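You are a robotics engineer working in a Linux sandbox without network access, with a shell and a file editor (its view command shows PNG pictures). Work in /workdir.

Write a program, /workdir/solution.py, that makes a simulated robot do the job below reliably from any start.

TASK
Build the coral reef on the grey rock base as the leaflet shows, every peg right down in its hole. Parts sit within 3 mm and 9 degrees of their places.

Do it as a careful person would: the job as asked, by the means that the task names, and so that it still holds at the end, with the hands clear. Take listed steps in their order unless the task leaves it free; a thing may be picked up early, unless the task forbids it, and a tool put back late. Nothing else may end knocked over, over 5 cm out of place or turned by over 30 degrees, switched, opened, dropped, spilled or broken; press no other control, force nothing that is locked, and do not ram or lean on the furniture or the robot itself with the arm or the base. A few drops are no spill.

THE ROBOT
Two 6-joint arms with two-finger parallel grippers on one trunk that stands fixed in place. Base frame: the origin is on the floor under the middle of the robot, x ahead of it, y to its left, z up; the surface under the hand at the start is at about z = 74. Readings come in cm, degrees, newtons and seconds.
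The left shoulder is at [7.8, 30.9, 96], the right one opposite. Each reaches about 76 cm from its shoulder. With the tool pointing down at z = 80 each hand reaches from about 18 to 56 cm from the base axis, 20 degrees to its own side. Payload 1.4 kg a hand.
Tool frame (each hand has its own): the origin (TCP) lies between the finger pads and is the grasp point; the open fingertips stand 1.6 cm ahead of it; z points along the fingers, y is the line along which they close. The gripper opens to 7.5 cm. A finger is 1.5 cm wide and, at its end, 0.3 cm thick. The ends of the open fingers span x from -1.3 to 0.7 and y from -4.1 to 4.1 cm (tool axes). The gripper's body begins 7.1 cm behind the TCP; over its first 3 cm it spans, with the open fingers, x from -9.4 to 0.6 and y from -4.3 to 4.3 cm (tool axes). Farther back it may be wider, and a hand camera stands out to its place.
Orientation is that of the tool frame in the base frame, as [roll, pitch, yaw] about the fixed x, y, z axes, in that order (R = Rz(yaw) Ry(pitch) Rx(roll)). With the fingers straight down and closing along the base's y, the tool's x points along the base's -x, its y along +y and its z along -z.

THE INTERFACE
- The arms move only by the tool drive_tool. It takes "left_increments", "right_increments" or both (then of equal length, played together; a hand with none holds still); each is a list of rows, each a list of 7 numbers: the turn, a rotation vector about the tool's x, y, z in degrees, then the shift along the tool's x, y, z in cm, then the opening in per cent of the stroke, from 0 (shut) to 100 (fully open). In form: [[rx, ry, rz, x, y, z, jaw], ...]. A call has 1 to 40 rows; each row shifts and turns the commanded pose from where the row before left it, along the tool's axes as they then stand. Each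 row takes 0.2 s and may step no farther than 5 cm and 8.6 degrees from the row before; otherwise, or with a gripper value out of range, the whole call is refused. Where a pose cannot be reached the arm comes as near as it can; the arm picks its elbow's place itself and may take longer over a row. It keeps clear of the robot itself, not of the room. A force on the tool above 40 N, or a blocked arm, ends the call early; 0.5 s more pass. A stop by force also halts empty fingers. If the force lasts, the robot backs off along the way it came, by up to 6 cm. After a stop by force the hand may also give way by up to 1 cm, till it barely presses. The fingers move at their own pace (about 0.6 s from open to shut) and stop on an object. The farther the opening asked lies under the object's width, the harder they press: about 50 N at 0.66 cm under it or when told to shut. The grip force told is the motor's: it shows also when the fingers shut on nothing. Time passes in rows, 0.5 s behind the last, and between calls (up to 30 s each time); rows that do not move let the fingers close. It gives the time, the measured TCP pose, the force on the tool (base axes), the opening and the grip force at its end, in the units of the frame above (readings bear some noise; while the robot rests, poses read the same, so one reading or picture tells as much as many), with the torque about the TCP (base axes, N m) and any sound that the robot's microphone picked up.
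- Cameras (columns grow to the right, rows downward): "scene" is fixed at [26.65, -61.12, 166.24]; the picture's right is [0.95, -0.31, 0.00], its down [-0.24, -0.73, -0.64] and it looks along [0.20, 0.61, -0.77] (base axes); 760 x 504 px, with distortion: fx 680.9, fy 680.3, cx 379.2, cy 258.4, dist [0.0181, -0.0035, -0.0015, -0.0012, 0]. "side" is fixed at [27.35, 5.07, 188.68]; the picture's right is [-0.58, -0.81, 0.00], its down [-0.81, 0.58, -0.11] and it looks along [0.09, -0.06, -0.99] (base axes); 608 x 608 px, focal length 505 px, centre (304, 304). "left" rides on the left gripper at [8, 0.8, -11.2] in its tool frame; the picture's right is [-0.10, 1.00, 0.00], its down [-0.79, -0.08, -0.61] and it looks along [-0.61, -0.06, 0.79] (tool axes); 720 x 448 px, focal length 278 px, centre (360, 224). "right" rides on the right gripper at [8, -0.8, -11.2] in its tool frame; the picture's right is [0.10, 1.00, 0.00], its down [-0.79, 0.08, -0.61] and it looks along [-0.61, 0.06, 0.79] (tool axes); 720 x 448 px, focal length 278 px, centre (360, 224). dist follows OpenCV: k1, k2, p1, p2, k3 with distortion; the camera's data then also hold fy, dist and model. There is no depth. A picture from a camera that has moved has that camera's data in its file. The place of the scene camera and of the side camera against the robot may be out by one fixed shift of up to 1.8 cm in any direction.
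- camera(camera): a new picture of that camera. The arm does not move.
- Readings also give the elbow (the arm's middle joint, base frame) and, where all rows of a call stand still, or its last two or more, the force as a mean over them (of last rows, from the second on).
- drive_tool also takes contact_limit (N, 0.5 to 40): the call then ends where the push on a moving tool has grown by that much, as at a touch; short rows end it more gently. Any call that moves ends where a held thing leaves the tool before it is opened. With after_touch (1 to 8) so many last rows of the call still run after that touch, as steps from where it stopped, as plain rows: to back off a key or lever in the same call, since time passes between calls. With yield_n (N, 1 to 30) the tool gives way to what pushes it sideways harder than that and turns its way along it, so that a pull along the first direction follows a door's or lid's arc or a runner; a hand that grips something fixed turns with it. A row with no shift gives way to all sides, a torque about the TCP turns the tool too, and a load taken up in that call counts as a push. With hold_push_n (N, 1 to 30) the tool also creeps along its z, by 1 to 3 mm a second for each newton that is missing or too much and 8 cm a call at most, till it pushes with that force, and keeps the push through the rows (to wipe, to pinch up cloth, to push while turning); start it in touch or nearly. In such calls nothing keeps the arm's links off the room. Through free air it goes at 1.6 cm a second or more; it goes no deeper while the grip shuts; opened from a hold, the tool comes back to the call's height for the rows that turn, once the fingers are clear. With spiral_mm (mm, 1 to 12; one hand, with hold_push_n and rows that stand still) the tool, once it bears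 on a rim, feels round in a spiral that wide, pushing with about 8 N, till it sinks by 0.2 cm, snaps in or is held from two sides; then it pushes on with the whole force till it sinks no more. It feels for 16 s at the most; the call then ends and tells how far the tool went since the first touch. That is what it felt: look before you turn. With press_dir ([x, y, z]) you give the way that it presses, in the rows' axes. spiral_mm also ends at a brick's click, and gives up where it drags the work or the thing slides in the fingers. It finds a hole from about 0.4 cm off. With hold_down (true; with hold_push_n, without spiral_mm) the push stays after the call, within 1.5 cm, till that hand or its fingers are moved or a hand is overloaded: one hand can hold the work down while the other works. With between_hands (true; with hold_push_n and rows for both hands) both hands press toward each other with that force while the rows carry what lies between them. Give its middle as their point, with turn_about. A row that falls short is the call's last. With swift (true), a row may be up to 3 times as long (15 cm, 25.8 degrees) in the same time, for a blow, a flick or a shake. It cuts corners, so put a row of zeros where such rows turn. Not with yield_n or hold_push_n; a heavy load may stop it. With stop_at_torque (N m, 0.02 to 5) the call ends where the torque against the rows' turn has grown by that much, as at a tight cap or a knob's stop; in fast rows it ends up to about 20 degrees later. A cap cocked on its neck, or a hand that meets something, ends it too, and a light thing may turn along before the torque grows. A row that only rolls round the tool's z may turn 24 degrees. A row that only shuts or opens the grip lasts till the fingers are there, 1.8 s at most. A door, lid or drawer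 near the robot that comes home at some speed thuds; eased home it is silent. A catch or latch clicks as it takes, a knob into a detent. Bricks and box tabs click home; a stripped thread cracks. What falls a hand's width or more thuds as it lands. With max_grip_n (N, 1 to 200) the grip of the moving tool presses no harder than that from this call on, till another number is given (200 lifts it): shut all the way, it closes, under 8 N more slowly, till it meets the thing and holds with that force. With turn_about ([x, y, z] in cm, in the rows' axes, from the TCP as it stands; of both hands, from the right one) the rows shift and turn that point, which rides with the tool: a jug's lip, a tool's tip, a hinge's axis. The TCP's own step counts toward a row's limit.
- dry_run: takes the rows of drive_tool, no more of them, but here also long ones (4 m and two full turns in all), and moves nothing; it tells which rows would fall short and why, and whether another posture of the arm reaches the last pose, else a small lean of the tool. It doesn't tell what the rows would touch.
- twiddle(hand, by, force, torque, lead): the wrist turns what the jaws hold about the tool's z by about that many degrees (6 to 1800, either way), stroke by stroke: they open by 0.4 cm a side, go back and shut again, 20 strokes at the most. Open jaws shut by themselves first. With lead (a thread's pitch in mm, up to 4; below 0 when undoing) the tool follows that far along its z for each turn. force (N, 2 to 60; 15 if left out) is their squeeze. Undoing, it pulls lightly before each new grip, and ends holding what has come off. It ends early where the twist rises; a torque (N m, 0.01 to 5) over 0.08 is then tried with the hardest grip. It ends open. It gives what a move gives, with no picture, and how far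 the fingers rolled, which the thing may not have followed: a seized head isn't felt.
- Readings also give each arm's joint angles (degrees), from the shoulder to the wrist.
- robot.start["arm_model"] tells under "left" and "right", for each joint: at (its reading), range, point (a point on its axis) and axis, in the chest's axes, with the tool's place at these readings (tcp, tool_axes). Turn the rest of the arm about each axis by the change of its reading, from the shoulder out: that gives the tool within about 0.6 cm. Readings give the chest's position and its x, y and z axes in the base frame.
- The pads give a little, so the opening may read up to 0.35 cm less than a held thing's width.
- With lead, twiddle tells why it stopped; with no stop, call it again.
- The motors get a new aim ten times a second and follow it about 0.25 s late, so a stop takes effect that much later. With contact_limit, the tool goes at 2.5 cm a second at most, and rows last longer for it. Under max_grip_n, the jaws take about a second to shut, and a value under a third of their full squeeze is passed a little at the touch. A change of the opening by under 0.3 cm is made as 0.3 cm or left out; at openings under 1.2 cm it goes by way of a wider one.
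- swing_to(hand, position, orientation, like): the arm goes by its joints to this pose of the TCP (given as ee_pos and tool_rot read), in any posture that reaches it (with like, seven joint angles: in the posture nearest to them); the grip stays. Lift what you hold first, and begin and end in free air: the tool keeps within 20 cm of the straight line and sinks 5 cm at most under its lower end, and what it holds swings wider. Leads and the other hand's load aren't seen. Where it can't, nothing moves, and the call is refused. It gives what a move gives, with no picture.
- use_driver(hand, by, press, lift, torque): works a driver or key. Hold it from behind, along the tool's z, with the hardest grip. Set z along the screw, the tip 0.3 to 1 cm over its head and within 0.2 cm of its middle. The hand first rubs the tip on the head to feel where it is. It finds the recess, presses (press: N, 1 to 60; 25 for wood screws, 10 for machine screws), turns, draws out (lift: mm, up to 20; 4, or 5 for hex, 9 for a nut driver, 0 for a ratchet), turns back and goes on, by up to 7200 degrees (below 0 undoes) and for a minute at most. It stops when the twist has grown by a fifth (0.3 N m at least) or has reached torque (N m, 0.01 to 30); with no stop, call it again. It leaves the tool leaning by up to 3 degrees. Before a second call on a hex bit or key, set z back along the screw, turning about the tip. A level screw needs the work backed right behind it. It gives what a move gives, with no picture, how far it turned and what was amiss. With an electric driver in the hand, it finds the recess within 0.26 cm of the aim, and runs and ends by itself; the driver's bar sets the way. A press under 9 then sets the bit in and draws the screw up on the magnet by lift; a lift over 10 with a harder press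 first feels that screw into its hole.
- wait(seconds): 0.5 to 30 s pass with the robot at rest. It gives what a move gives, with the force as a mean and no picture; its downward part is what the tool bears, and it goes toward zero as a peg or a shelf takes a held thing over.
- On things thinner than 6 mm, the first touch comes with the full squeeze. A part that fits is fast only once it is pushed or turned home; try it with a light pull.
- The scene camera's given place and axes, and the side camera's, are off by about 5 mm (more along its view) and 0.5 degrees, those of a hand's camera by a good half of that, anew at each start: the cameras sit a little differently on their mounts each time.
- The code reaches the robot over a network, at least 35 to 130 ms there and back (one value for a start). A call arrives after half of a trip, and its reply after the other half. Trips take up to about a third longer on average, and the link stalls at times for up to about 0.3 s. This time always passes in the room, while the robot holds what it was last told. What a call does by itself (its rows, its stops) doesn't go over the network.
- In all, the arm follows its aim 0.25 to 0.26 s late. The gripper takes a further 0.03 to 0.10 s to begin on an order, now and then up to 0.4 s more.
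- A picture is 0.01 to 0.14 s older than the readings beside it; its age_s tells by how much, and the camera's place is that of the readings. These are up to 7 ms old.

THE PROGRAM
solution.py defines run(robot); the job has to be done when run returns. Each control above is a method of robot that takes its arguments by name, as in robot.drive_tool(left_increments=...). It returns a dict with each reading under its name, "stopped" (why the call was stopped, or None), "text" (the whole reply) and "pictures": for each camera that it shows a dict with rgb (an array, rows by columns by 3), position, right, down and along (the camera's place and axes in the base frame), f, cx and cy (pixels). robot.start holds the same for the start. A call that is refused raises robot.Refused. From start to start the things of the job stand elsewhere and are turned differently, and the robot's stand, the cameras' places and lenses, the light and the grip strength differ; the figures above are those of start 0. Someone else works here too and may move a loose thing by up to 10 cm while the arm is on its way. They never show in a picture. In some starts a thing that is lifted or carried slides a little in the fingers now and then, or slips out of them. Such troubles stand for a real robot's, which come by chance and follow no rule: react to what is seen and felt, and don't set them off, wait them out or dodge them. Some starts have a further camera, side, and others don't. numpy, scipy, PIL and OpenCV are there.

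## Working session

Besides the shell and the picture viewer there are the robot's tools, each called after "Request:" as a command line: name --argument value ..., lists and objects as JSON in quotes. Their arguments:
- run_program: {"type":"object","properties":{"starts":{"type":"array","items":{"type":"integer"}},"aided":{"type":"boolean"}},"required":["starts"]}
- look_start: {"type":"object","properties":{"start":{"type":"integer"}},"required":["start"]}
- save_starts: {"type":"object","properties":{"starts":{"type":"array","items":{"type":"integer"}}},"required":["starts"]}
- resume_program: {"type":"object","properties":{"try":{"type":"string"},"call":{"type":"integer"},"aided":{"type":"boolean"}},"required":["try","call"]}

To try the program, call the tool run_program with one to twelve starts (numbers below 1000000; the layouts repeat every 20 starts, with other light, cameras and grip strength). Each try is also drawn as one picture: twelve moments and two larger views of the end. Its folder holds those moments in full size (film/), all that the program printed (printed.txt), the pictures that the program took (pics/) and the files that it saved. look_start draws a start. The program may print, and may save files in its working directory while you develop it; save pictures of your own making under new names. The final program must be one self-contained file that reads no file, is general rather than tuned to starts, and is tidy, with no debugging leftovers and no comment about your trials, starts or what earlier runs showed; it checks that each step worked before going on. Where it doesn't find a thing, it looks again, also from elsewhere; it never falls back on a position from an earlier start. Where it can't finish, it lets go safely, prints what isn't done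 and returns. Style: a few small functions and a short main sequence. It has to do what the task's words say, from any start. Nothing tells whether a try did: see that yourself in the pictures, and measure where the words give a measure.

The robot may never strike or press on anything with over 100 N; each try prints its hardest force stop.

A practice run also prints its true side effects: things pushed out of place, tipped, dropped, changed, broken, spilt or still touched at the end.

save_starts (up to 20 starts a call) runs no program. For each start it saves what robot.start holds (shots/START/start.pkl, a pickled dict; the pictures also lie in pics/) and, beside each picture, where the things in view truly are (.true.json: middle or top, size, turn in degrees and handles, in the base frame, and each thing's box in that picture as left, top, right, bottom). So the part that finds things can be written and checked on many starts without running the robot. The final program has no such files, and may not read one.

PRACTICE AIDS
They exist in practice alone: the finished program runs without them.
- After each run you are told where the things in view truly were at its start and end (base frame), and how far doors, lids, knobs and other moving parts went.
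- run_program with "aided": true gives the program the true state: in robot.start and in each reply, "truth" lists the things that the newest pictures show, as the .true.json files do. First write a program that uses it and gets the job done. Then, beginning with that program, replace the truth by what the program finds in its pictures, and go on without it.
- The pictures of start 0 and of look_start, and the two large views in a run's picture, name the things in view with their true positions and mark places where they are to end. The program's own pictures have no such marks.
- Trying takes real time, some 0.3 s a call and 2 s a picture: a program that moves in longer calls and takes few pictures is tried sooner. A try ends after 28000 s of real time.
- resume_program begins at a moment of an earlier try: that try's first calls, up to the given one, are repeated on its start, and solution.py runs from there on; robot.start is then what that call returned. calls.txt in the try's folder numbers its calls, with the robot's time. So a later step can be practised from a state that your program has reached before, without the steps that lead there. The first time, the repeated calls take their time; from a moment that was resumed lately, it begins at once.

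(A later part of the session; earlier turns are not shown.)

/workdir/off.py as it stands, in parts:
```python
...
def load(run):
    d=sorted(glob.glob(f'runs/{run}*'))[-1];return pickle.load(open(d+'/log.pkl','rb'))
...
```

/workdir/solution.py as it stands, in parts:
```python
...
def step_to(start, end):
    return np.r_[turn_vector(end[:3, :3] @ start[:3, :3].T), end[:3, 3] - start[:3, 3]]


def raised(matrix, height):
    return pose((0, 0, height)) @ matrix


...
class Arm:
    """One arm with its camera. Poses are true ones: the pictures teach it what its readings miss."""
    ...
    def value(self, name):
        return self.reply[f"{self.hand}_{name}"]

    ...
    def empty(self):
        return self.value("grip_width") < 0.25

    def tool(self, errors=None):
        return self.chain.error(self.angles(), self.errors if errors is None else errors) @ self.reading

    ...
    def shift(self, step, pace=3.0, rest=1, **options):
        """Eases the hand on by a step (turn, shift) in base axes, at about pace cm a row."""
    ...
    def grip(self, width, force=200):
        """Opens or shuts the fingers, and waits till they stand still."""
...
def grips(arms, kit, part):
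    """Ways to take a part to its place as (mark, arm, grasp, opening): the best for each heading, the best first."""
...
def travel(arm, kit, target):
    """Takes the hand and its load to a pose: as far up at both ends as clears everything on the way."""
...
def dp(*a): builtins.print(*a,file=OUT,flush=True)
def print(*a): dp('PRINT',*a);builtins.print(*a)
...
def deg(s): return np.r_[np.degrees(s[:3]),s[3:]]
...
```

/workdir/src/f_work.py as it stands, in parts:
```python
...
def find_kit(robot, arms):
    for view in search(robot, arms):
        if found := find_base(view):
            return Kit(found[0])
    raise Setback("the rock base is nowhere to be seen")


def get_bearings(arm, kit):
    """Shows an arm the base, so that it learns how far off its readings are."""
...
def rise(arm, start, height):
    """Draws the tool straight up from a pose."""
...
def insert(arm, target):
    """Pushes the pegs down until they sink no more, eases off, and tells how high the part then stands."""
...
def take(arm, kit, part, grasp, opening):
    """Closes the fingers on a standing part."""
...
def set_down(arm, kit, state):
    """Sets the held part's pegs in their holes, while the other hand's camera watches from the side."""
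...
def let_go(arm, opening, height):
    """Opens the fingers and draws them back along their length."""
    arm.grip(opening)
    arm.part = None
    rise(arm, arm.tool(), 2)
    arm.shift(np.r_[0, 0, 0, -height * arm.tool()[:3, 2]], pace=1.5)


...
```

```bash
cd /workdir && cat src/f_work.py; cat dbg.py; cat mk.sh
```

```text
# ---------------------------------------------------------------- looking

def look(arm, kit):
    """Takes a picture with an arm's camera and corrects the arm's pose by it."""
    view = arm.picture()
    view.other_arm = arm_balls(arm.other) + (0, 0, 0, 0.1)
    loads = [each.part.balls(each.tool() @ each.held) for each in (arm, arm.other) if each.part]
    balls = np.vstack([kit.balls(), view.other_arm, *loads])
    arm.locate(view, lambda view: kit.edges(view, balls))
    if view.located:
        kit.follow_base(view, balls)
    return view


def spot(kit, part, views, guess, cover):
    """A part's pose near a guess (farther off only if that fits clearly better), or None if it doesn't show."""
    def edges(view, at):
        return unhidden(part.edges(at, view.pose[:3, 3]), view, np.vstack([kit.balls(part), view.other_arm]))

    slides = (0, 1.2) if part.state == "held" else (0,)
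    near = fit(views, edges, guess, cover)
    far = max((fit(views, edges, raised(guess, -slide), 7 * cover) for slide in slides), key=lambda result: result[2])
    found, _, hits, share = far if far[2] > 1.25 * near[2] + 3 else near
    return found if hits >= 8 and share > 0.45 else None


def height_in_hole(arms, kit, part):
    """How far a standing part is from being right down, by one camera after the other; None if it isn't there."""
    place = kit.place_of(part)
    for arm in arms:
        view = look(arm, kit)
        if view.located and (found := spot(kit, part, [view], place, spread(1, (0.07, 0.07, 0.2)))) is not None:
            return found[2, 3] - place[2, 3]


def measure(arm, kit, cover):
    """Finds with both hands' cameras how the held part lies."""
    views = [view for view in (look(arm, kit), look(arm.other, kit)) if view.located]
    if arm.empty():
        raise Setback("it slipped out of the fingers")
    found = spot(kit, arm.part, views, arm.tool() @ arm.held, cover)
    if found is not None:
        arm.held = inverse(arm.tool()) @ found


def search(robot, arms):
    """Pictures to look for the base in: of the fixed cameras, then from hands held over the table."""
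    fixed = [name for name in ("side", "scene") if name in robot.start["pictures"]]
    yield from (View(robot.start["pictures"][name]) for name in fixed)
    for arm in arms:
        arm.move(arm.park)
    yield from (View(robot.camera(camera=name)["pictures"][name]) for name in fixed)
    for arm in arms:
        for y in (15, 30):
            arm.move(pose((44, y * arm.side, 98), tool_axes(0, 12)))
            yield arm.picture()
        arm.move(arm.park)


def find_kit(robot, arms):
    for view in search(robot, arms):
        if found := find_base(view):
            return Kit(found[0])
    raise Setback("the rock base is nowhere to be seen")


def get_bearings(arm, kit):
    """Shows an arm the base, so that it learns how far off its readings are."""
    travel(arm.other, kit, arm.other.park)
    for x, y, z, heading, tilt in ((-8, 9, 94, 10, 24), (-6, 8, 92, 10, 24), (-6, 12, 95, 20, 24), (-9, 12, 92, 0, 20),
                                   (-6, 8, 95, 20, 30)):
        travel(arm, kit, kit.base @ pose((x, y * arm.side, z), tool_axes(-heading * arm.side, tilt)))
        view = arm.picture()
        if found := find_base(view):
            arm.anchor(view, carry(kit.base, found[1]), found[2])
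            if look(arm, kit).located:
                return
    raise Setback(f"the {arm.hand} hand's camera does not find the base")


# ---------------------------------------------------------------- fine moves

def follow(arm, target, heights):
    """Leads the tool through these heights over a pose, making up for what the soft joints fall short."""
    asked = arm.tool()[:3, 3]
    for height in heights:
        step = step_to(arm.tool(), raised(target, height)) * (0.6, 0.6, 0.6, 0.8, 0.8, 0.8)
        arm.shift(step, pace=0.5)
        asked = asked + step[3:]
        if np.linalg.norm(asked - arm.tool()[:3, 3]) > 2.2:
            raise Setback("the hand is held up")


def settle(arm, target, within):
    for _ in range(3):
        gap = step_to(arm.tool(), target)
        if np.linalg.norm(gap[3:]) < within and np.linalg.norm(gap[:3]) < 0.1 * within:
            return
        arm.shift(0.8 * gap, pace=1.0)


def rise(arm, start, height):
    """Draws the tool straight up from a pose."""
    for _ in range(9):
        gap = step_to(arm.tool(), raised(start, height))
        if gap[5] < 0.3:
            return
        arm.shift(np.r_[0.5 * gap[:5], min(gap[5] + 0.3, 1.2)], pace=0.4, rest=0)
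    raise Setback("the hand does not come up")


def insert(arm, target):
    """Pushes the pegs down until they sink no more, eases off, and tells how high the part then stands."""
    heights = []
    for _ in range(18):
        gap = step_to(arm.tool(), target)
        heights.append(-gap[5])
        patience = 6 if 0.3 < heights[-1] < PEG - 0.15 else 4
        if heights[-1] < -0.8 or len(heights) >= patience and heights[-patience] - heights[-1] < 0.15:
            break
        arm.shift(np.r_[0, 0, 0, 0.6 * gap[3:5] * (heights[-1] > 0.8), -0.3], pace=0.3)
    arm.shift(np.r_[0, 0, 0, 0.6 * UP], pace=0.3)
    return heights[-1]


# ---------------------------------------------------------------- the work

def take(arm, kit, part, grasp, opening):
    """Closes the fingers on a standing part."""
    target = kit.place_of(part) @ grasp
    above, arm.jaw = raised(target, part.height + 2), opening / 0.075
    travel(arm, kit, above)
    from_above = height_in_hole([arm], kit, part)
    settle(arm, above, 0.4)
    follow(arm, target, np.arange(2, part.height + 1.5, 1.8)[::-1])
    heights = [height for height in (from_above, height_in_hole([arm], kit, part)) if height is not None]
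    if not heights:
        raise Setback("it is not to be seen where it should stand")
    proud = min(heights) if min(heights) > 0.3 else 0
    follow(arm, raised(target, proud), (1.2, 0.5, 0.05))
    settle(arm, raised(target, proud), 0.14)
    arm.grip(0, force=12 if part.long else 200)
    if not 2.1 < arm.value("grip_width") < opening - 0.5:
        raise Setback("the fingers did not close on it")
    look(arm, kit)
    arm.part, arm.held, part.state = part, inverse(arm.tool()) @ raised(kit.place_of(part), proud), "held"


def lift(arm, kit):
    """Draws the part out of its holes. A long one is held loosely till it is free and can turn square to the fingers."""
    start, part = arm.tool(), arm.part
    if part.long:
        rise(arm, start, 1)
        rise(arm, start, 1.7)
        arm.grip(0, force=25)
        rise(arm, start, 3.5)
        arm.grip(0)
        across, middle = arm.held[:3, 0], carry(arm.held, (0, 0, 1.2))
        arm.held = pose(middle, turn(np.cross(across, (0, np.sign(across[1]), 0)))) @ pose(-middle) @ arm.held
    rise(arm, start, 2)
    view = look(arm, kit)
    if arm.empty():
        raise Setback("it slipped out of the fingers")
    if part.long and (found := spot(kit, part, [view], arm.tool() @ arm.held, spread(3, 0.25))) is not None:
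        arm.held = inverse(arm.tool()) @ found


def set_down(arm, kit, state):
    """Sets the held part's pegs in their holes, while the other hand's camera watches from the side."""
    def target():
        return kit.place_of(arm.part, state) @ inverse(arm.held)

    for attempt, deep_enough in enumerate((0.35, 0.35, 0.35, 0.9)):
        rise(arm, arm.tool(), 2.5 if attempt else 0)
        travel(arm, kit, raised(target(), 4 + attempt % 2))
        travel(arm.other, kit, viewpoint(arm.other, arm, kit))
        measure(arm, kit, spread(3, 0.15))
        settle(arm, raised(target(), 3.6), 0.6)
        follow(arm, target(), (3.0, 2.4, 1.9))
        measure(arm, kit, spread(1.2, 0.07))
        follow(arm, target(), (1.65, 1.4))
        if -0.55 < insert(arm, target()) < deep_enough:
            arm.part.state = state
            return
    raise Setback("a peg does not go into its hole")


def let_go(arm, opening, height):
    """Opens the fingers and draws them back along their length."""
    arm.grip(opening)
    arm.part = None
    rise(arm, arm.tool(), 2)
    arm.shift(np.r_[0, 0, 0, -height * arm.tool()[:3, 2]], pace=1.5)


def put_back(arm, kit):
    """After a setback, sets a part that is still held back in its rack, or at least gently down.

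    The ledge goes to the pillars once more: lying square in the fingers, it has its rack out of reach.
    """
    try:
        if not arm.empty():
            travel(arm.other, kit, arm.other.park)
            rise(arm, arm.tool(), 2)
            return set_down(arm, kit, "built" if arm.part.long else "rack")
    except Setback:
        insert(arm, raised(arm.tool(), -6))
    arm.part.state = "rack"


def build(arms, kit, part):
    """Moves a part from its rack to its place, until a picture shows it right down there."""
    for attempt in range(4):
        if not (ways := grips(arms, kit, part)):
            break
        _, arm, grasp, opening = ways[attempt // 2 % len(ways)]
        try:
            travel(arm.other, kit, arm.other.park)
            take(arm, kit, part, grasp, opening)
            lift(arm, kit)
            set_down(arm, kit, "built")
        except Setback as why:
            print(f"Setback with the {part.kind}: {why}.")
            if arm.part:
                put_back(arm, kit)
        finally:
            let_go(arm, opening, part.height)
        height = height_in_hole([arm, arm.other], kit, part) if part.state == "built" else None
        if height is not None and height < 0.35:
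            return
    raise Setback(f"the {part.kind} could not be built in")


def run(robot):
    arms = left, right = Arm(robot, "left"), Arm(robot, "right")
    left.other, right.other = right, left
    to_do = [kind for kind, _, _ in LEAFLET]
    try:
        kit = find_kit(robot, arms)
        for arm in (right, left):
            get_bearings(arm, kit)
        for part in kit.parts:
            build(arms, kit, part)
            to_do.remove(part.kind)
        for arm in arms:
            travel(arm, kit, arm.park)
    except (Setback, robot.Refused) as why:
        print(f"Stopped: {why}.")
    print(f"Not built in: {', '.join(to_do)}." if to_do else "The reef is built.")


import pickle,time,sys,builtins,traceback
np.set_printoptions(precision=2,suppress=True,linewidth=220)
OUT=open('out.txt','w')
def dp(*a): builtins.print(*a,file=OUT,flush=True)
def print(*a): dp('PRINT',*a);builtins.print(*a)
LOG=[];TRUTH=[None];KIT=[None];CALLS=[0];FIT=[None];WAITS=[0]
def deg(s): return np.r_[np.degrees(s[:3]),s[3:]]
class Spy:
    def __init__(s,robot): s.r=robot;s.start=robot.start;s.Refused=robot.Refused
    def __getattr__(s,n):
        f=getattr(s.r,n)
        def g(**k):
            r=f(**k);CALLS[0]+=1;WAITS[0]+=n=='wait'
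            if r.get('truth') and n=='camera': TRUTH[0]=r['truth']
            if r.get('stopped'): dp('  STOP',CALLS[0],n,r['stopped'])
            odd=[l for l in r.get('text','').split('\n') if not(':' in l and l.split(':')[0].startswith(('time','left_','right_','chest','left j','right j')))]
            if odd and n=='drive_tool': dp('  TEXT',CALLS[0],str(odd)[:300])
            if n=='camera' and k['camera'] in('scene','side'): LOG.append(dict(tag=k['camera'],pic=r['pictures'][k['camera']],truth=r.get('truth')))
            return r
        return g
def truth(part,est):
    c=[t for t in TRUTH[0] or [] if t['name']==part.kind];b=[t for t in TRUTH[0] or [] if t['name']=='rock base']
    if b: KIT.append(flat(*b[0]['centre'][:2],0,b[0]['yaw']+90))
    if not c or len(KIT)<2: return ''
    est=KIT[-1]@inverse(KIT[0].base)@est
    mid=carry(est,[0,0,(part.height-1.2)/2])
    t=min(c,key=lambda t:np.linalg.norm(np.array(t['centre'])-mid))
    return f"true-est {np.array(t['centre'])-mid} yaw {t['yaw']+90-np.degrees(np.arctan2(est[1,0],est[0,0])):.1f} tilt {t['tilt']} (est {np.degrees(np.arccos(min(1,est[2,2]))):.1f})"
def wrap(name,after=None,before=None):
    f=globals()[name]
    def g(*a,**k):
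        if before: before(*a,**k)
        r=f(*a,**k)
        if after: after(r,*a,**k)
        return r
    globals()[name]=g
FITS=[]
wrap('fit',lambda r,views,e,guess,*a,**k:FITS.append((r[2],r[3],deg(step_to(guess,r[0])),r[0])))
def stage():
    f=sys._getframe(1)
    while f and f.f_code.co_name not in('take','lift','set_down','build','get_bearings'):f=f.f_back
    return f.f_code.co_name if f else ''
def _look(view,arm,kit,*_):
    KIT[0]=kit;z=FITS[-1-view.located];tag=stage();a=arm.other;h=arm if arm.part else a
    dp('   look',len(LOG),'c',CALLS[0],tag,arm.hand[0],view.located,z[0],'%.2f'%z[1],'innov',-z[2],'w',arm.value('grip_width'),'base',deg(step_to(kit.board,kit.base))[2:5],truth(h.part,h.tool()@h.held) if h.part else '');WAITS[0]=0
    ix=lambda p:kit.parts.index(p) if p else None
    LOG.append(dict(tag=tag,hand=arm.hand,rgb=view.rgb,pose=view.pose.copy(),clear=np.packbits(view.clear),focal=view.focal,centre=view.centre,tool=arm.tool(),read=arm.reading,mount=arm.mount,q=arm.angles(),width=arm.value('grip_width'),force=arm.value('force'),time=arm.reply['time'],errors=arm.errors,located=view.located,
        held=arm.held,part=ix(arm.part),states=[p.state for p in kit.parts],board=kit.board.copy(),base=kit.base.copy(),truth=TRUTH[0],others=[(a.hand,a.tool(),a.held,ix(a.part),arm_balls(a),a.value('grip_width'))],call=CALLS[0]))
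wrap('look',_look)
def state(tag,arm,ref): dp('  ',tag,CALLS[0],'F',arm.value('force'),'w',arm.value('grip_width'),'off',deg(step_to(ref,arm.tool())))
wrap('settle',lambda r,arm,t,*a,**k:state('settle',arm,t))
wrap('insert',lambda r,arm,t,*a,**k:state('down %.2f'%r,arm,t),lambda arm,t,*a,**k:state('hover',arm,t))
def hts(g):
    a=Rotation.from_matrix(g[:3,:3]).as_euler('ZYX',degrees=True)
    if abs(a[2])>90: a=np.array([a[0]+180,180-a[1],a[2]+180])
    return np.array([(a[0]+180)%360-180,180-a[1]%360,(a[2]+180)%360-180]).round()
wrap('take',None,lambda arm,kit,part,g,o:dp(part.kind,'call',CALLS[0],arm.hand,hts(g),'t',arm.reply['time']))
wrap('find_base',lambda r,v:dp('find_base',r and (len(r[1]),r[0][:2,3],np.degrees(np.arctan2(r[0][1,0],r[0][0,0])))))
def _spot(r,kit,part,views,*a):
    n=3 if part.state=='held' else 2;F=FITS[-n:];k=([i for i in range(n) if r is F[i][3]]+[0])[0];far=k>0;z=F[k]
    dp('    spot',stage(),part.kind.replace(' ','_'),len(views),r is not None,z[0],'%.2f'%z[1],z[2],'FAR%d'%k if far else '',truth(part,r) if r is not None and part.state=='held' else '')
wrap('spot',_spot)
_run=run
def run(robot):
    try: _run(Spy(robot))
    except BaseException: dp(traceback.format_exc());raise
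    finally: pickle.dump(LOG,open('log.pkl','wb'))
cat src/[a-z]_*.py dbg.py $1 > solution.py
```

```bash
cd /workdir && for s in 74 75; do echo == $s; awk '/rock ledge call/{p=1} /sea fan call/{p=0} p' runs/017_start$s/out.txt | cut -c1-170; done
```

```text
== 74
rock ledge call 318 left [-90.  40.  -9.] t 361.7
   look 47 c 322 take l True 61 0.88 innov [-0.16  0.59 -0.1  -0.29 -0.2  -0.1 ] w 6.19 base [ 0.06 -0.01 -0.02] 
    spot take rock_ledge 1 True 56 1.00 [ 0.    0.3  -0.02 -0.01 -0.   -0.  ]  
   settle 323 F [-4.9, 1.3, -0.2] w 6.19 off [-0.28  0.09  0.04  0.05 -0.    0.12]
   look 48 c 326 take l True 53 0.90 innov [-0.18  0.06 -0.09 -0.04 -0.05  0.05] w 6.19 base [ 0.06 -0.01 -0.02] 
    spot take rock_ledge 1 True 51 0.91 [ 0.    0.12  0.02 -0.   -0.01 -0.01]  
   settle 331 F [1.6, 0.4, -0.2] w 6.19 off [ 0.22  0.06  0.09  0.08  0.06 -0.09]
   look 49 c 335 take l True 18 0.95 innov [ 0.14 -0.38 -0.02  0.16  0.08  0.01] w 4.73 base [ 0.06 -0.01 -0.02] 
  STOP 339 drive_tool stopped in row 1 (left hand): the held thing left the tool; the commanded pose is now the measured one
  TEXT 339 ['stopped in row 1 (left hand): the held thing left the tool; the commanded pose is now the measured one']
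PRINT Setback with the rock ledge: stopped in row 1 (left hand): the held thing left the tool; the commanded pose is now the measured one.
   look 50 c 346 set_down l True 70 0.75 innov [ 0.11 -0.17  0.33  0.16  0.21  0.08] w 0.0 base [ 0.07 -0.01 -0.02] 
   look 51 c 348 set_down r True 122 0.55 innov [-0.08 -0.04 -0.12  0.03 -0.05 -0.04] w 5.38 base [ 0.13  0.01 -0.01] 
   hover 348 F [2.1, -0.3, 1.3] w 0.0 off [0. 0. 0. 0. 0. 6.]
   down 1.78 367 F [0.2, 1.4, 1.9] w 0.0 off [-0.28 -0.98 -0.07  0.1  -0.02  1.8 ]
rock ledge call 374 left [-90.  40.  -9.] t 460.4
   look 52 c 378 take l True 57 0.86 innov [-0.26  0.55 -0.29 -0.28 -0.27 -0.1 ] w 6.14 base [ 0.13  0.01 -0.01] 
    spot take rock_ledge 1 True 52 0.93 [-0.03  0.23  0.03 -0.   -0.02 -0.01]  
   settle 379 F [6.7, -0.8, 0.4] w 6.14 off [-0.35  0.58 -0.42 -0.05 -0.13 -0.21]
   look 53 c 382 take l True 51 0.91 innov [ 0.02  0.04 -0.06 -0.04 -0.01 -0.01] w 6.14 base [ 0.13  0.01 -0.01] 
    spot take rock_ledge 1 True 55 0.98 [-0.01  0.29  0.02 -0.01 -0.01 -0.  ]  
   settle 388 F [-1.9, 0.9, -0.2] w 6.14 off [-0.01 -0.54 -0.25  0.28  0.06  0.33]
   look 54 c 392 take l True 33 0.87 innov [ 0.03 -0.19 -0.01  0.07  0.01  0.07] w 4.73 base [ 0.13  0.01 -0.01] 
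   look 55 c 402 lift l True 34 0.67 innov [ 0.38 -0.01 -0.07 -0.04  0.07 -0.16] w 4.41 base [ 0.13  0.01 -0.01] 
    spot lift rock_ledge 1 True 50 0.89 [-5.75 -0.77 -2.63  0.07 -0.18 -0.13]  
   look 56 c 409 set_down l True 56 0.86 innov [ 0.07 -0.23  0.4   0.22  0.22  0.01] w 4.41 base [ 0.13  0.01 -0.01] 
   look 57 c 412 set_down r True 146 0.72 innov [ 0.02 -0.04 -0.27 -0.01  0.01 -0.14] w 5.38 base [ 0.15  0.01 -0.  ] 
    spot set_down rock_ledge 2 True 69 0.66 [-0.2  -0.16  0.1   0.01 -0.08 -0.03]  
   settle 414 F [0.3, -0.2, -3.3] w 4.41 off [-0.1  -0.26  0.07  0.06 -0.13  0.09]
   look 58 c 419 set_down l True 53 0.65 innov [ 0.01 -0.12 -0.03  0.03 -0.05  0.03] w 4.41 base [ 0.08  0.   -0.01] 
   look 59 c 422 set_down r True 135 0.67 innov [ 0.   -0.06 -0.05  0.    0.01 -0.02] w 5.38 base [0.16 0.   0.01] 
    spot set_down rock_ledge 2 True 86 0.74 [-0.05  0.21  0.02 -0.01 -0.04 -0.02]  
   hover 424 F [1.2, -0.7, -2.7] w 4.41 off [ 0.01  0.19 -0.16 -0.04 -0.08  1.23]
   down -0.02 433 F [-0.6, 0.4, -1.7] w 4.41 off [-0.27 -0.06 -0.07 -0.04 -0.07 -0.01]
   look 60 c 440 build l True 140 0.88 innov [-0.13 -0.05 -0.09  0.02 -0.08  0.  ] w 6.19 base [0.14 0.   0.01] 
    spot build rock_ledge 1 True 49 0.88 [-0.11  0.07  0.08 -0.   -0.01  0.01]  
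== 75
rock ledge call 325 left [-90.  40. -12.] t 367.1
   look 47 c 330 take l True 46 0.74 innov [-0.24  0.89 -0.23 -0.43 -0.15 -0.19] w 6.1 base [ 0.07  0.01 -0.02] 
    spot take rock_ledge 1 True 46 0.82 [ 0.06  0.41 -0.02  0.   -0.04 -0.04]  
   settle 331 F [4.8, 0.3, 0.6] w 6.1 off [ 0.11  0.27  0.11 -0.21 -0.13  0.12]
   look 48 c 334 take l True 42 0.70 innov [-0.14  0.11  0.02 -0.05 -0.03  0.06] w 6.1 base [ 0.07  0.01 -0.02] 
    spot take rock_ledge 1 True 46 0.82 [-0.12  0.39  0.02 -0.01 -0.03 -0.02]  
   settle 338 F [0.3, -0.5, 0.9] w 6.1 off [ 0.16  0.08 -0.   -0.03  0.01  0.05]
   look 49 c 342 take l True 24 0.71 innov [ 0.12 -0.24 -0.14  0.06  0.    0.02] w 4.9 base [ 0.07  0.01 -0.02] 
  STOP 345 drive_tool stopped in row 3 (left hand): the held thing left the tool; the commanded pose is now the measured one
  TEXT 345 ['stopped in row 3 (left hand): the held thing left the tool; the commanded pose is now the measured one']
PRINT Setback with the rock ledge: stopped in row 3 (left hand): the held thing left the tool; the commanded pose is now the measured one.
   look 50 c 353 set_down l True 79 0.72 innov [ 0.09 -0.55  0.31  0.34  0.18  0.08] w 0.0 base [ 0.05  0.01 -0.02] 
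   look 51 c 355 set_down r True 174 0.77 innov [-0.21 -0.08  0.03 -0.05 -0.05 -0.06] w 5.38 base [ 0.07  0.01 -0.01] 
   hover 355 F [0.5, 0.8, 0.4] w 0.0 off [0. 0. 0. 0. 0. 6.]
   down 1.51 374 F [-1.2, 0.1, -0.3] w 0.0 off [-0.2  -0.76  0.07  0.08 -0.04  1.45]
rock ledge call 380 left [-90.  45. -12.] t 463.6
   look 52 c 384 take l True 67 0.68 innov [ 0.4   0.32 -0.05 -0.25 -0.2   0.  ] w 6.2 base [ 0.07  0.01 -0.01] 
    spot take rock_ledge 1 True 44 0.79 [ 0.42  0.3   0.09  0.01 -0.02 -0.07]  
   settle 385 F [4.4, 0.3, -0.3] w 6.2 off [ 0.    0.17  0.21 -0.13 -0.02 -0.26]
   look 53 c 388 take l True 47 0.71 innov [-0.09  0.2   0.07 -0.08  0.    0.02] w 6.2 base [ 0.07  0.01 -0.01] 
    spot take rock_ledge 1 True 51 0.91 [ 0.1   0.47  0.1  -0.   -0.   -0.01]  
   settle 392 F [0.1, 0.2, -0.1] w 6.2 off [ 0.02  0.13 -0.12  0.05  0.02  0.11]
   look 54 c 396 take l False 5 0.29 innov [ 0.03 -0.02  0.    0.    0.01 -0.01] w 4.97 base [ 0.07  0.01 -0.01] 
   look 55 c 406 lift l True 38 0.70 innov [ 0.33  0.15  0.03 -0.06  0.12 -0.18] w 4.42 base [ 0.07  0.01 -0.01] 
    spot lift rock_ledge 1 True 32 0.57 [-4.86 -1.21 -2.44  0.08 -0.34 -0.22] FAR1 
   look 56 c 412 set_down l True 54 0.92 innov [-0.1  -0.27  0.35  0.25  0.18 -0.02] w 4.42 base [ 0.03  0.01 -0.02] 
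   look 57 c 414 set_down r True 169 0.83 innov [-0.18 -0.13 -0.2  -0.06 -0.02 -0.11] w 5.38 base [-0.    0.01 -0.01] 
    spot set_down rock_ledge 2 True 68 0.64 [-0.16 -0.11 -0.2  -0.03 -0.11 -0.02]  
   settle 415 F [-1.1, 0.4, -2.5] w 4.42 off [-0.11 -0.64  0.05  0.03  0.04  0.44]
   look 58 c 420 set_down l True 53 0.79 innov [-0.09 -0.16 -0.03  0.07 -0.01  0.01] w 4.42 base [ 0.02  0.01 -0.01] 
   look 59 c 423 set_down r True 167 0.82 innov [-0.02 -0.05 -0.01 -0.02  0.01 -0.01] w 5.38 base [-0.03  0.   -0.01] 
    spot set_down rock_ledge 2 True 79 0.66 [ 0.07  0.27 -0.23 -0.02 -0.01 -0.01]  
   hover 425 F [-1.3, 0.2, -3.0] w 4.42 off [ 0.03  0.05 -0.08  0.07 -0.06  1.53]
   down -0.06 436 F [-0.6, -0.5, 0.2] w 4.4 off [-0.27 -0.4   0.03  0.07 -0.09 -0.02]
   look 60 c 443 build l True 102 0.67 innov [-0.23 -0.01 -0.07 -0.   -0.15 -0.  ] w 6.2 base [-0.05  0.   -0.01] 
    spot build rock_ledge 1 True 46 0.82 [-0.21  0.17  0.43  0.04 -0.03  0.01]  
```

```bash
cd /workdir && for d in runs/015_start* runs/017_start* runs/013_start*; do echo -n "$d: "; awk '/rock ledge call/{p=1;printf "[%s %s %s %s] ",$5,$6,$7,$8} /sea fan call/{p=0} p&&/look/&&(/take/||/lift/){for(i=1;i<=NF;i++) if($i=="w") printf "%s:%s ", $5,$(i+1)} p&&/down /&&!/set_down/{printf "down %s ",$2} p&&/PRINT/{printf "SETBACK "}' $d/out.txt; echo; done
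```

```text
runs/015_start20: [left [-90. 40. -12.]] take:6.19 take:6.19 take:4.91 lift:4.39 down -0.05 
runs/015_start23: [left [-90. 40. -15.]] take:6.12 take:6.12 take:5.11 lift:4.38 down -0.01 
runs/015_start33: [left [-90. 35. -15.]] take:6.14 take:6.14 take:5.05 lift:4.47 down 1.22 down -0.03 
runs/015_start39: [left [-90. 35. -15.]] take:6.14 take:6.14 take:5.03 lift:4.4 down 0.00 
runs/015_start40: [left [-90. 40. -12.]] take:6.1 take:6.1 take:4.94 lift:4.56 down 0.30 [left [-90. 30. 0.]] take:6.18 take:6.18 take:4.48 lift:4.4 down -0.15 
runs/015_start42: [left [-90. 40. -15.]] take:6.16 take:6.16 take:5.1 lift:4.42 down 0.01 
runs/015_start45: [left [-90. 40. -12.]] take:6.14 take:6.14 take:4.87 lift:4.37 down 0.02 
runs/015_start46: [left [-90. 40. -12.]] take:6.12 take:6.12 take:4.93 lift:4.4 down -0.12 
runs/015_start47: [left [-90. 40. -15.]] take:6.16 take:6.16 take:5.1 lift:4.38 down 0.03 
runs/015_start48: [left [-90. 45. -9.]] take:6.22 take:6.22 take:4.72 lift:4.38 down -0.03 
runs/015_start49: [left [-90. 40. -15.]] take:6.14 take:6.14 take:4.99 lift:4.38 down -0.05 
runs/015_start50: [left [-90. 45. -12.]] take:6.22 take:6.22 take:4.94 lift:4.38 down -0.02 
runs/017_start56: [left [-90. 40. -18.]] take:6.07 take:6.07 take:5.21 lift:4.39 down 0.01 
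runs/017_start65: [left [-90. 40. -12.]] take:6.16 take:6.16 take:4.92 lift:4.4 down -0.05 
runs/017_start66: [left [-90. 40. -12.]] take:6.11 take:6.11 take:4.97 lift:4.48 down -0.00 
runs/017_start67: [left [-90. 40. -15.]] take:6.16 take:6.16 take:5.08 lift:4.36 down -0.02 
runs/017_start68: [left [-90. 45. -9.]] take:6.2 take:6.2 take:4.76 lift:4.42 down -0.15 
runs/017_start69: [left [-90. 40. -15.]] take:6.16 take:6.16 take:5.13 lift:4.49 down 0.01 
runs/017_start70: [left [-90. 40. -12.]] take:6.11 take:6.11 take:4.86 lift:4.4 down -0.03 
runs/017_start71: [left [-90. 40. -12.]] take:6.13 take:6.13 take:4.86 lift:4.46 down -0.01 
runs/017_start72: [left [-90. 40. -12.]] take:6.19 take:6.19 take:4.91 lift:4.39 down -0.11 
runs/017_start73: [left [-90. 40. -15.]] take:6.14 take:6.14 take:5.07 lift:4.45 down -0.07 
runs/017_start74: [left [-90. 40. -9.]] take:6.19 take:6.19 take:4.73 SETBACK down 1.78 [left [-90. 40. -9.]] take:6.14 take:6.14 take:4.73 lift:4.41 down -0.02 
runs/017_start75: [left [-90. 40. -12.]] take:6.1 take:6.1 take:4.9 SETBACK down 1.51 [left [-90. 45. -12.]] take:6.2 take:6.2 take:4.97 lift:4.42 down -0.06 
runs/013_start25: [left [-90. 40. -12.]] take:6.14 take:6.14 take:4.88 lift:4.4 down 0.00 
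runs/013_start26: [left [-90. 40. -12.]] take:6.12 take:6.12 take:4.89 lift:4.35 down 0.00 
runs/013_start27: [left [-90. 40. -15.]] take:6.16 take:6.16 take:5.06 lift:4.39 down 0.01 
runs/013_start29: [left [-90. 40. -15.]] take:6.16 take:6.16 take:5.13 lift:4.4 down -0.01 
runs/013_start41: [left [-90. 35. -12.]] take:6.12 take:6.12 take:4.91 lift:4.47 down 0.03 
runs/013_start44: [left [-90. 40. -18.]] take:6.08 take:6.08 take:5.23 lift:4.37 down -0.02 
runs/013_start52: [left [-90. 40. -12.]] take:6.1 take:6.15 take:4.94 lift:4.42 down -0.05 
runs/013_start58: [left [-90. 45. -15.]] take:6.17 take:6.17 take:5.08 lift:4.39 down -0.07 
```

```bash
cd /workdir && python - <<'E'
p='src/f_work.py';s=open(p).read()
old='''        if not arm.empty():
            travel(arm.other, kit, arm.other.park)
            rise(arm, arm.tool(), 2)
            return set_down(arm, kit, "built" if arm.part.long else "rack")
    except Setback:
        insert(arm, raised(arm.tool(), -6))
'''
new='''        travel(arm.other, kit, arm.other.park)
        rise(arm, arm.tool(), 2)
        arm.grip(0)
        if not arm.empty():
            return set_down(arm, kit, "built" if arm.part.long else "rack")
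    except Setback:
        if not arm.empty():
            insert(arm, raised(arm.tool(), -6))
'''
assert old in s
open(p,'w').write(s.replace(old,new))
E
cat > exp9.py <<'E'


FORCE=[12]
_grip=Arm.grip
def grip2(self,width,force=200): return _grip(self,width,FORCE[0] if force==12 else force)
Arm.grip=grip2
def ledge(robot,arm):
    r=robot.camera(camera=arm.hand)
    return [t for t in r['truth'] if t['name']=='rock ledge'][0]
def _run(robot):
    arms = left, right = Arm(robot, "left"), Arm(robot, "right")
    left.other, right.other = right, left
    kit = find_kit(robot, arms)
    get_bearings(left, kit)
    part=kit.parts[5]
    _,arm,grasp,opening=grips([left],kit,part)[0]
    for force,dx in [(12,0),(12,.4),(12,-.3),(20,.4),(8,0),(12,.8),(12,0),(12,.4),(20,0),(20,.8),(8,.4),(12,.8)]:
        FORCE[0]=force
        try:
            take(arm,kit,part,grasp,opening)
            start=arm.tool();t0=ledge(robot,arm);f0=np.array(arm.value('force'))
            dp('TRIAL',force,dx,'ledge0',t0['centre'],t0['tilt'],'w',arm.value('grip_width'))
            arm.shift(np.r_[0,0,0,dx,0,0.6],pace=0.4,rest=0)
            for i in range(10):
                t=ledge(robot,arm);up=t['centre'][2]-t0['centre'][2]
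                dp('  STEP hand',deg(step_to(start,arm.tool())),'ledge up %.2f'%up,'tilt',t['tilt'],'F',np.array(arm.value('force'))-f0,'w',arm.value('grip_width'))
                if up>0.45: break
                gap=step_to(arm.tool(),start)
                arm.shift(np.r_[0.5*gap[:3],0,0.5*gap[4],0.5],pace=0.4,rest=0)
            arm.shift(np.r_[0,0,0,-dx,0,-0.8],pace=0.4)
        except Setback as why:
            dp('  SETBACK',why)
        part.state='rack'
        let_go(arm,opening,part.height)
        t=ledge(robot,arm)
        if t['tilt']>3: dp('  STUCK',t);break
E
sh mk.sh exp9.py; python -c "import ast;ast.parse(open('solution.py').read())"; python - <<'E'
import json,glob
f=sorted(glob.glob('/workdir/shots/13/pics/*side*.true.json'))[0]
d=json.load(open(f))
print([ (t['name']) for t in (d if isinstance(d,list) else d.get('things',d))])
E
```

```text
['rock base', 'cup coral', 'tube sponge', 'tube sponge', 'staghorn coral', 'staghorn coral', 'sea fan', 'brain coral', 'sea urchin', 'sea anemone', 'plate coral', 'rock pillar', 'rock pillar', 'rock ledge']
```

Request:
run_program --starts '[74,75,26]' --aided true

```text
start 74: the program ran to its end; ended at 142 s after 147 calls; force stops 0; side effects: none; picture: runs/018_start74/film.png
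truly, at the start (base frame, cm): rock base middle [48.9, 12.6, 76.6], turned -90.0 degrees; cup coral middle [52.4, 40.0, 77.6], turned -60.0 degrees; tube sponge middle [52.3, 47.0, 79.0], turned -105.0 degrees; tube sponge middle [52.9, -21.9, 79.0], turned -90.0 degrees; staghorn coral middle [43.9, 40.0, 79.1], turned -65.0 degrees; staghorn coral middle [52.8, -15.0, 79.1], turned -75.0 degrees; sea fan middle [44.3, -15.0, 79.1], turned -80.0 degrees; brain coral middle [43.9, 33.0, 77.9], turned -90.0 degrees; sea urchin middle [43.8, 47.0, 77.7], turned -110.0 degrees; sea anemone middle [44.3, -8.0, 77.8], turned -115.0 degrees; plate coral middle [44.4, -22.0, 78.0], turned -70.0 degrees; rock pillar middle [52.4, 33.0, 78.1], turned -75.0 degrees; rock pillar middle [52.8, -7.9, 78.1], turned -120.0 degrees; rock ledge middle [63.1, 12.6, 77.1], turned -90.0 degrees; reef ware board middle [55.6, 12.6, 75.3], turned -90.0 degrees
truly, at the end (base frame, cm): rock base middle [48.9, 12.6, 76.6], turned -90.0 degrees; cup coral middle [52.4, 40.0, 77.6], turned -60.0 degrees; tube sponge middle [52.3, 47.0, 79.0], turned -105.0 degrees; tube sponge middle [52.9, -21.9, 79.0], turned -90.0 degrees; staghorn coral middle [43.9, 40.0, 79.1], turned -65.0 degrees; staghorn coral middle [52.8, -14.9, 79.1], turned -75.0 degrees; sea fan middle [44.3, -15.0, 79.1], turned -80.0 degrees; brain coral middle [43.9, 33.0, 77.9], turned -90.0 degrees; sea urchin middle [43.8, 47.0, 77.7], turned -110.0 degrees; sea anemone middle [44.3, -8.0, 77.8], turned -115.0 degrees; plate coral middle [44.4, -22.0, 78.0], turned -70.0 degrees; rock pillar middle [52.4, 33.0, 78.1], turned -75.0 degrees; rock pillar middle [52.7, -7.9, 78.1], turned -120.0 degrees; rock ledge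 middle [63.3, 12.8, 77.8], turned -87.0 degrees; reef ware board middle [55.6, 12.6, 75.3], turned -90.0 degrees; coral reef leaflet middle [84.8, 4.9, 87.3], turned -87.0 degrees

start 75: the program ran to its end; ended at 79 s after 83 calls; force stops 0; side effects: none; picture: runs/018_start75/film.png
truly, at the start (base frame, cm): rock base middle [50.5, 12.0, 76.6], turned -90.0 degrees; cup coral middle [54.3, 39.4, 77.6], turned -60.0 degrees; tube sponge middle [54.3, 46.4, 79.0], turned -105.0 degrees; tube sponge middle [54.1, -22.6, 79.0], turned -90.0 degrees; staghorn coral middle [45.8, 39.5, 79.1], turned -65.0 degrees; staghorn coral middle [54.1, -15.6, 79.1], turned -75.0 degrees; sea fan middle [45.6, -15.5, 79.1], turned -80.0 degrees; brain coral middle [45.7, 32.5, 77.9], turned -90.0 degrees; sea urchin middle [45.8, 46.5, 77.7], turned -110.0 degrees; sea anemone middle [45.6, -8.5, 77.8], turned -115.0 degrees; plate coral middle [45.6, -22.6, 78.0], turned -70.0 degrees; rock pillar middle [54.2, 32.4, 78.1], turned -75.0 degrees; rock pillar middle [54.1, -8.6, 78.1], turned -120.0 degrees; rock ledge middle [64.7, 11.9, 77.1], turned -90.0 degrees
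truly, at the end (base frame, cm): rock base middle [50.5, 12.0, 76.6], turned -90.0 degrees; cup coral middle [54.3, 39.4, 77.6], turned -60.0 degrees; tube sponge middle [54.3, 46.4, 79.0], turned -105.0 degrees; tube sponge middle [54.1, -22.6, 79.0], turned -90.0 degrees; staghorn coral middle [45.8, 39.5, 79.1], turned -65.0 degrees; staghorn coral middle [54.1, -15.6, 79.1], turned -75.0 degrees; sea fan middle [45.6, -15.5, 79.1], turned -80.0 degrees; brain coral middle [45.7, 32.5, 77.9], turned -90.0 degrees; sea urchin middle [45.8, 46.5, 77.7], turned -110.0 degrees; sea anemone middle [45.6, -8.5, 77.8], turned -115.0 degrees; plate coral middle [45.6, -22.6, 78.0], turned -70.0 degrees; rock pillar middle [54.2, 32.4, 78.1], turned -75.0 degrees; rock pillar middle [54.1, -8.6, 78.1], turned -120.0 degrees; rock ledge middle [65.0, 12.0, 77.8], turned -87.0 degrees; reef ware board middle [57.2, 11.9, 75.3], turned -90.0 degrees; coral reef leaflet middle [85.2, 13.0, 87.3], turned -90.0 degrees

start 26: the program ran to its end; ended at 76 s after 82 calls; force stops 0; side effects: none; picture: runs/018_start26/film.png
truly, at the start (base frame, cm): rock base middle [49.5, 12.9, 76.6], turned -90.0 degrees; cup coral middle [53.4, 40.3, 77.6], turned -60.0 degrees; tube sponge middle [53.4, 47.3, 79.0], turned -105.0 degrees; tube sponge middle [52.9, -21.7, 79.0], turned -90.0 degrees; staghorn coral middle [44.9, 40.3, 79.1], turned -65.0 degrees; staghorn coral middle [53.0, -14.7, 79.1], turned -75.0 degrees; sea fan middle [44.5, -14.7, 79.1], turned -80.0 degrees; brain coral middle [44.8, 33.3, 77.9], turned -90.0 degrees; sea urchin middle [44.9, 47.3, 77.7], turned -110.0 degrees; sea anemone middle [44.5, -7.7, 77.8], turned -115.0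 degrees; plate coral middle [44.5, -21.7, 78.0], turned -70.0 degrees; rock pillar middle [53.3, 33.3, 78.1], turned -75.0 degrees; rock pillar middle [53.0, -7.7, 78.1], turned -120.0 degrees; rock ledge middle [63.7, 12.7, 77.1], turned -90.0 degrees
truly, at the end (base frame, cm): rock base middle [49.5, 12.9, 76.6], turned -90.0 degrees; cup coral middle [53.4, 40.3, 77.6], turned -60.0 degrees; tube sponge middle [53.4, 47.3, 79.0], turned -105.0 degrees; tube sponge middle [52.9, -21.7, 79.0], turned -90.0 degrees; staghorn coral middle [44.9, 40.3, 79.1], turned -65.0 degrees; staghorn coral middle [53.0, -14.7, 79.1], turned -75.0 degrees; sea fan middle [44.5, -14.7, 79.1], turned -80.0 degrees; brain coral middle [44.8, 33.3, 77.9], turned -90.0 degrees; sea urchin middle [44.9, 47.3, 77.7], turned -110.0 degrees; sea anemone middle [44.5, -7.7, 77.8], turned -115.0 degrees; plate coral middle [44.4, -21.7, 78.0], turned -70.0 degrees; rock pillar middle [53.3, 33.3, 78.1], turned -75.0 degrees; rock pillar middle [53.0, -7.7, 78.1], turned -120.0 degrees; rock ledge middle [64.2, 12.8, 77.8], turned -85.0 degrees; reef ware board middle [56.2, 12.8, 75.3], turned -90.0 degrees; coral reef leaflet middle [84.6, 4.8, 87.3], turned -89.0 degrees
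```

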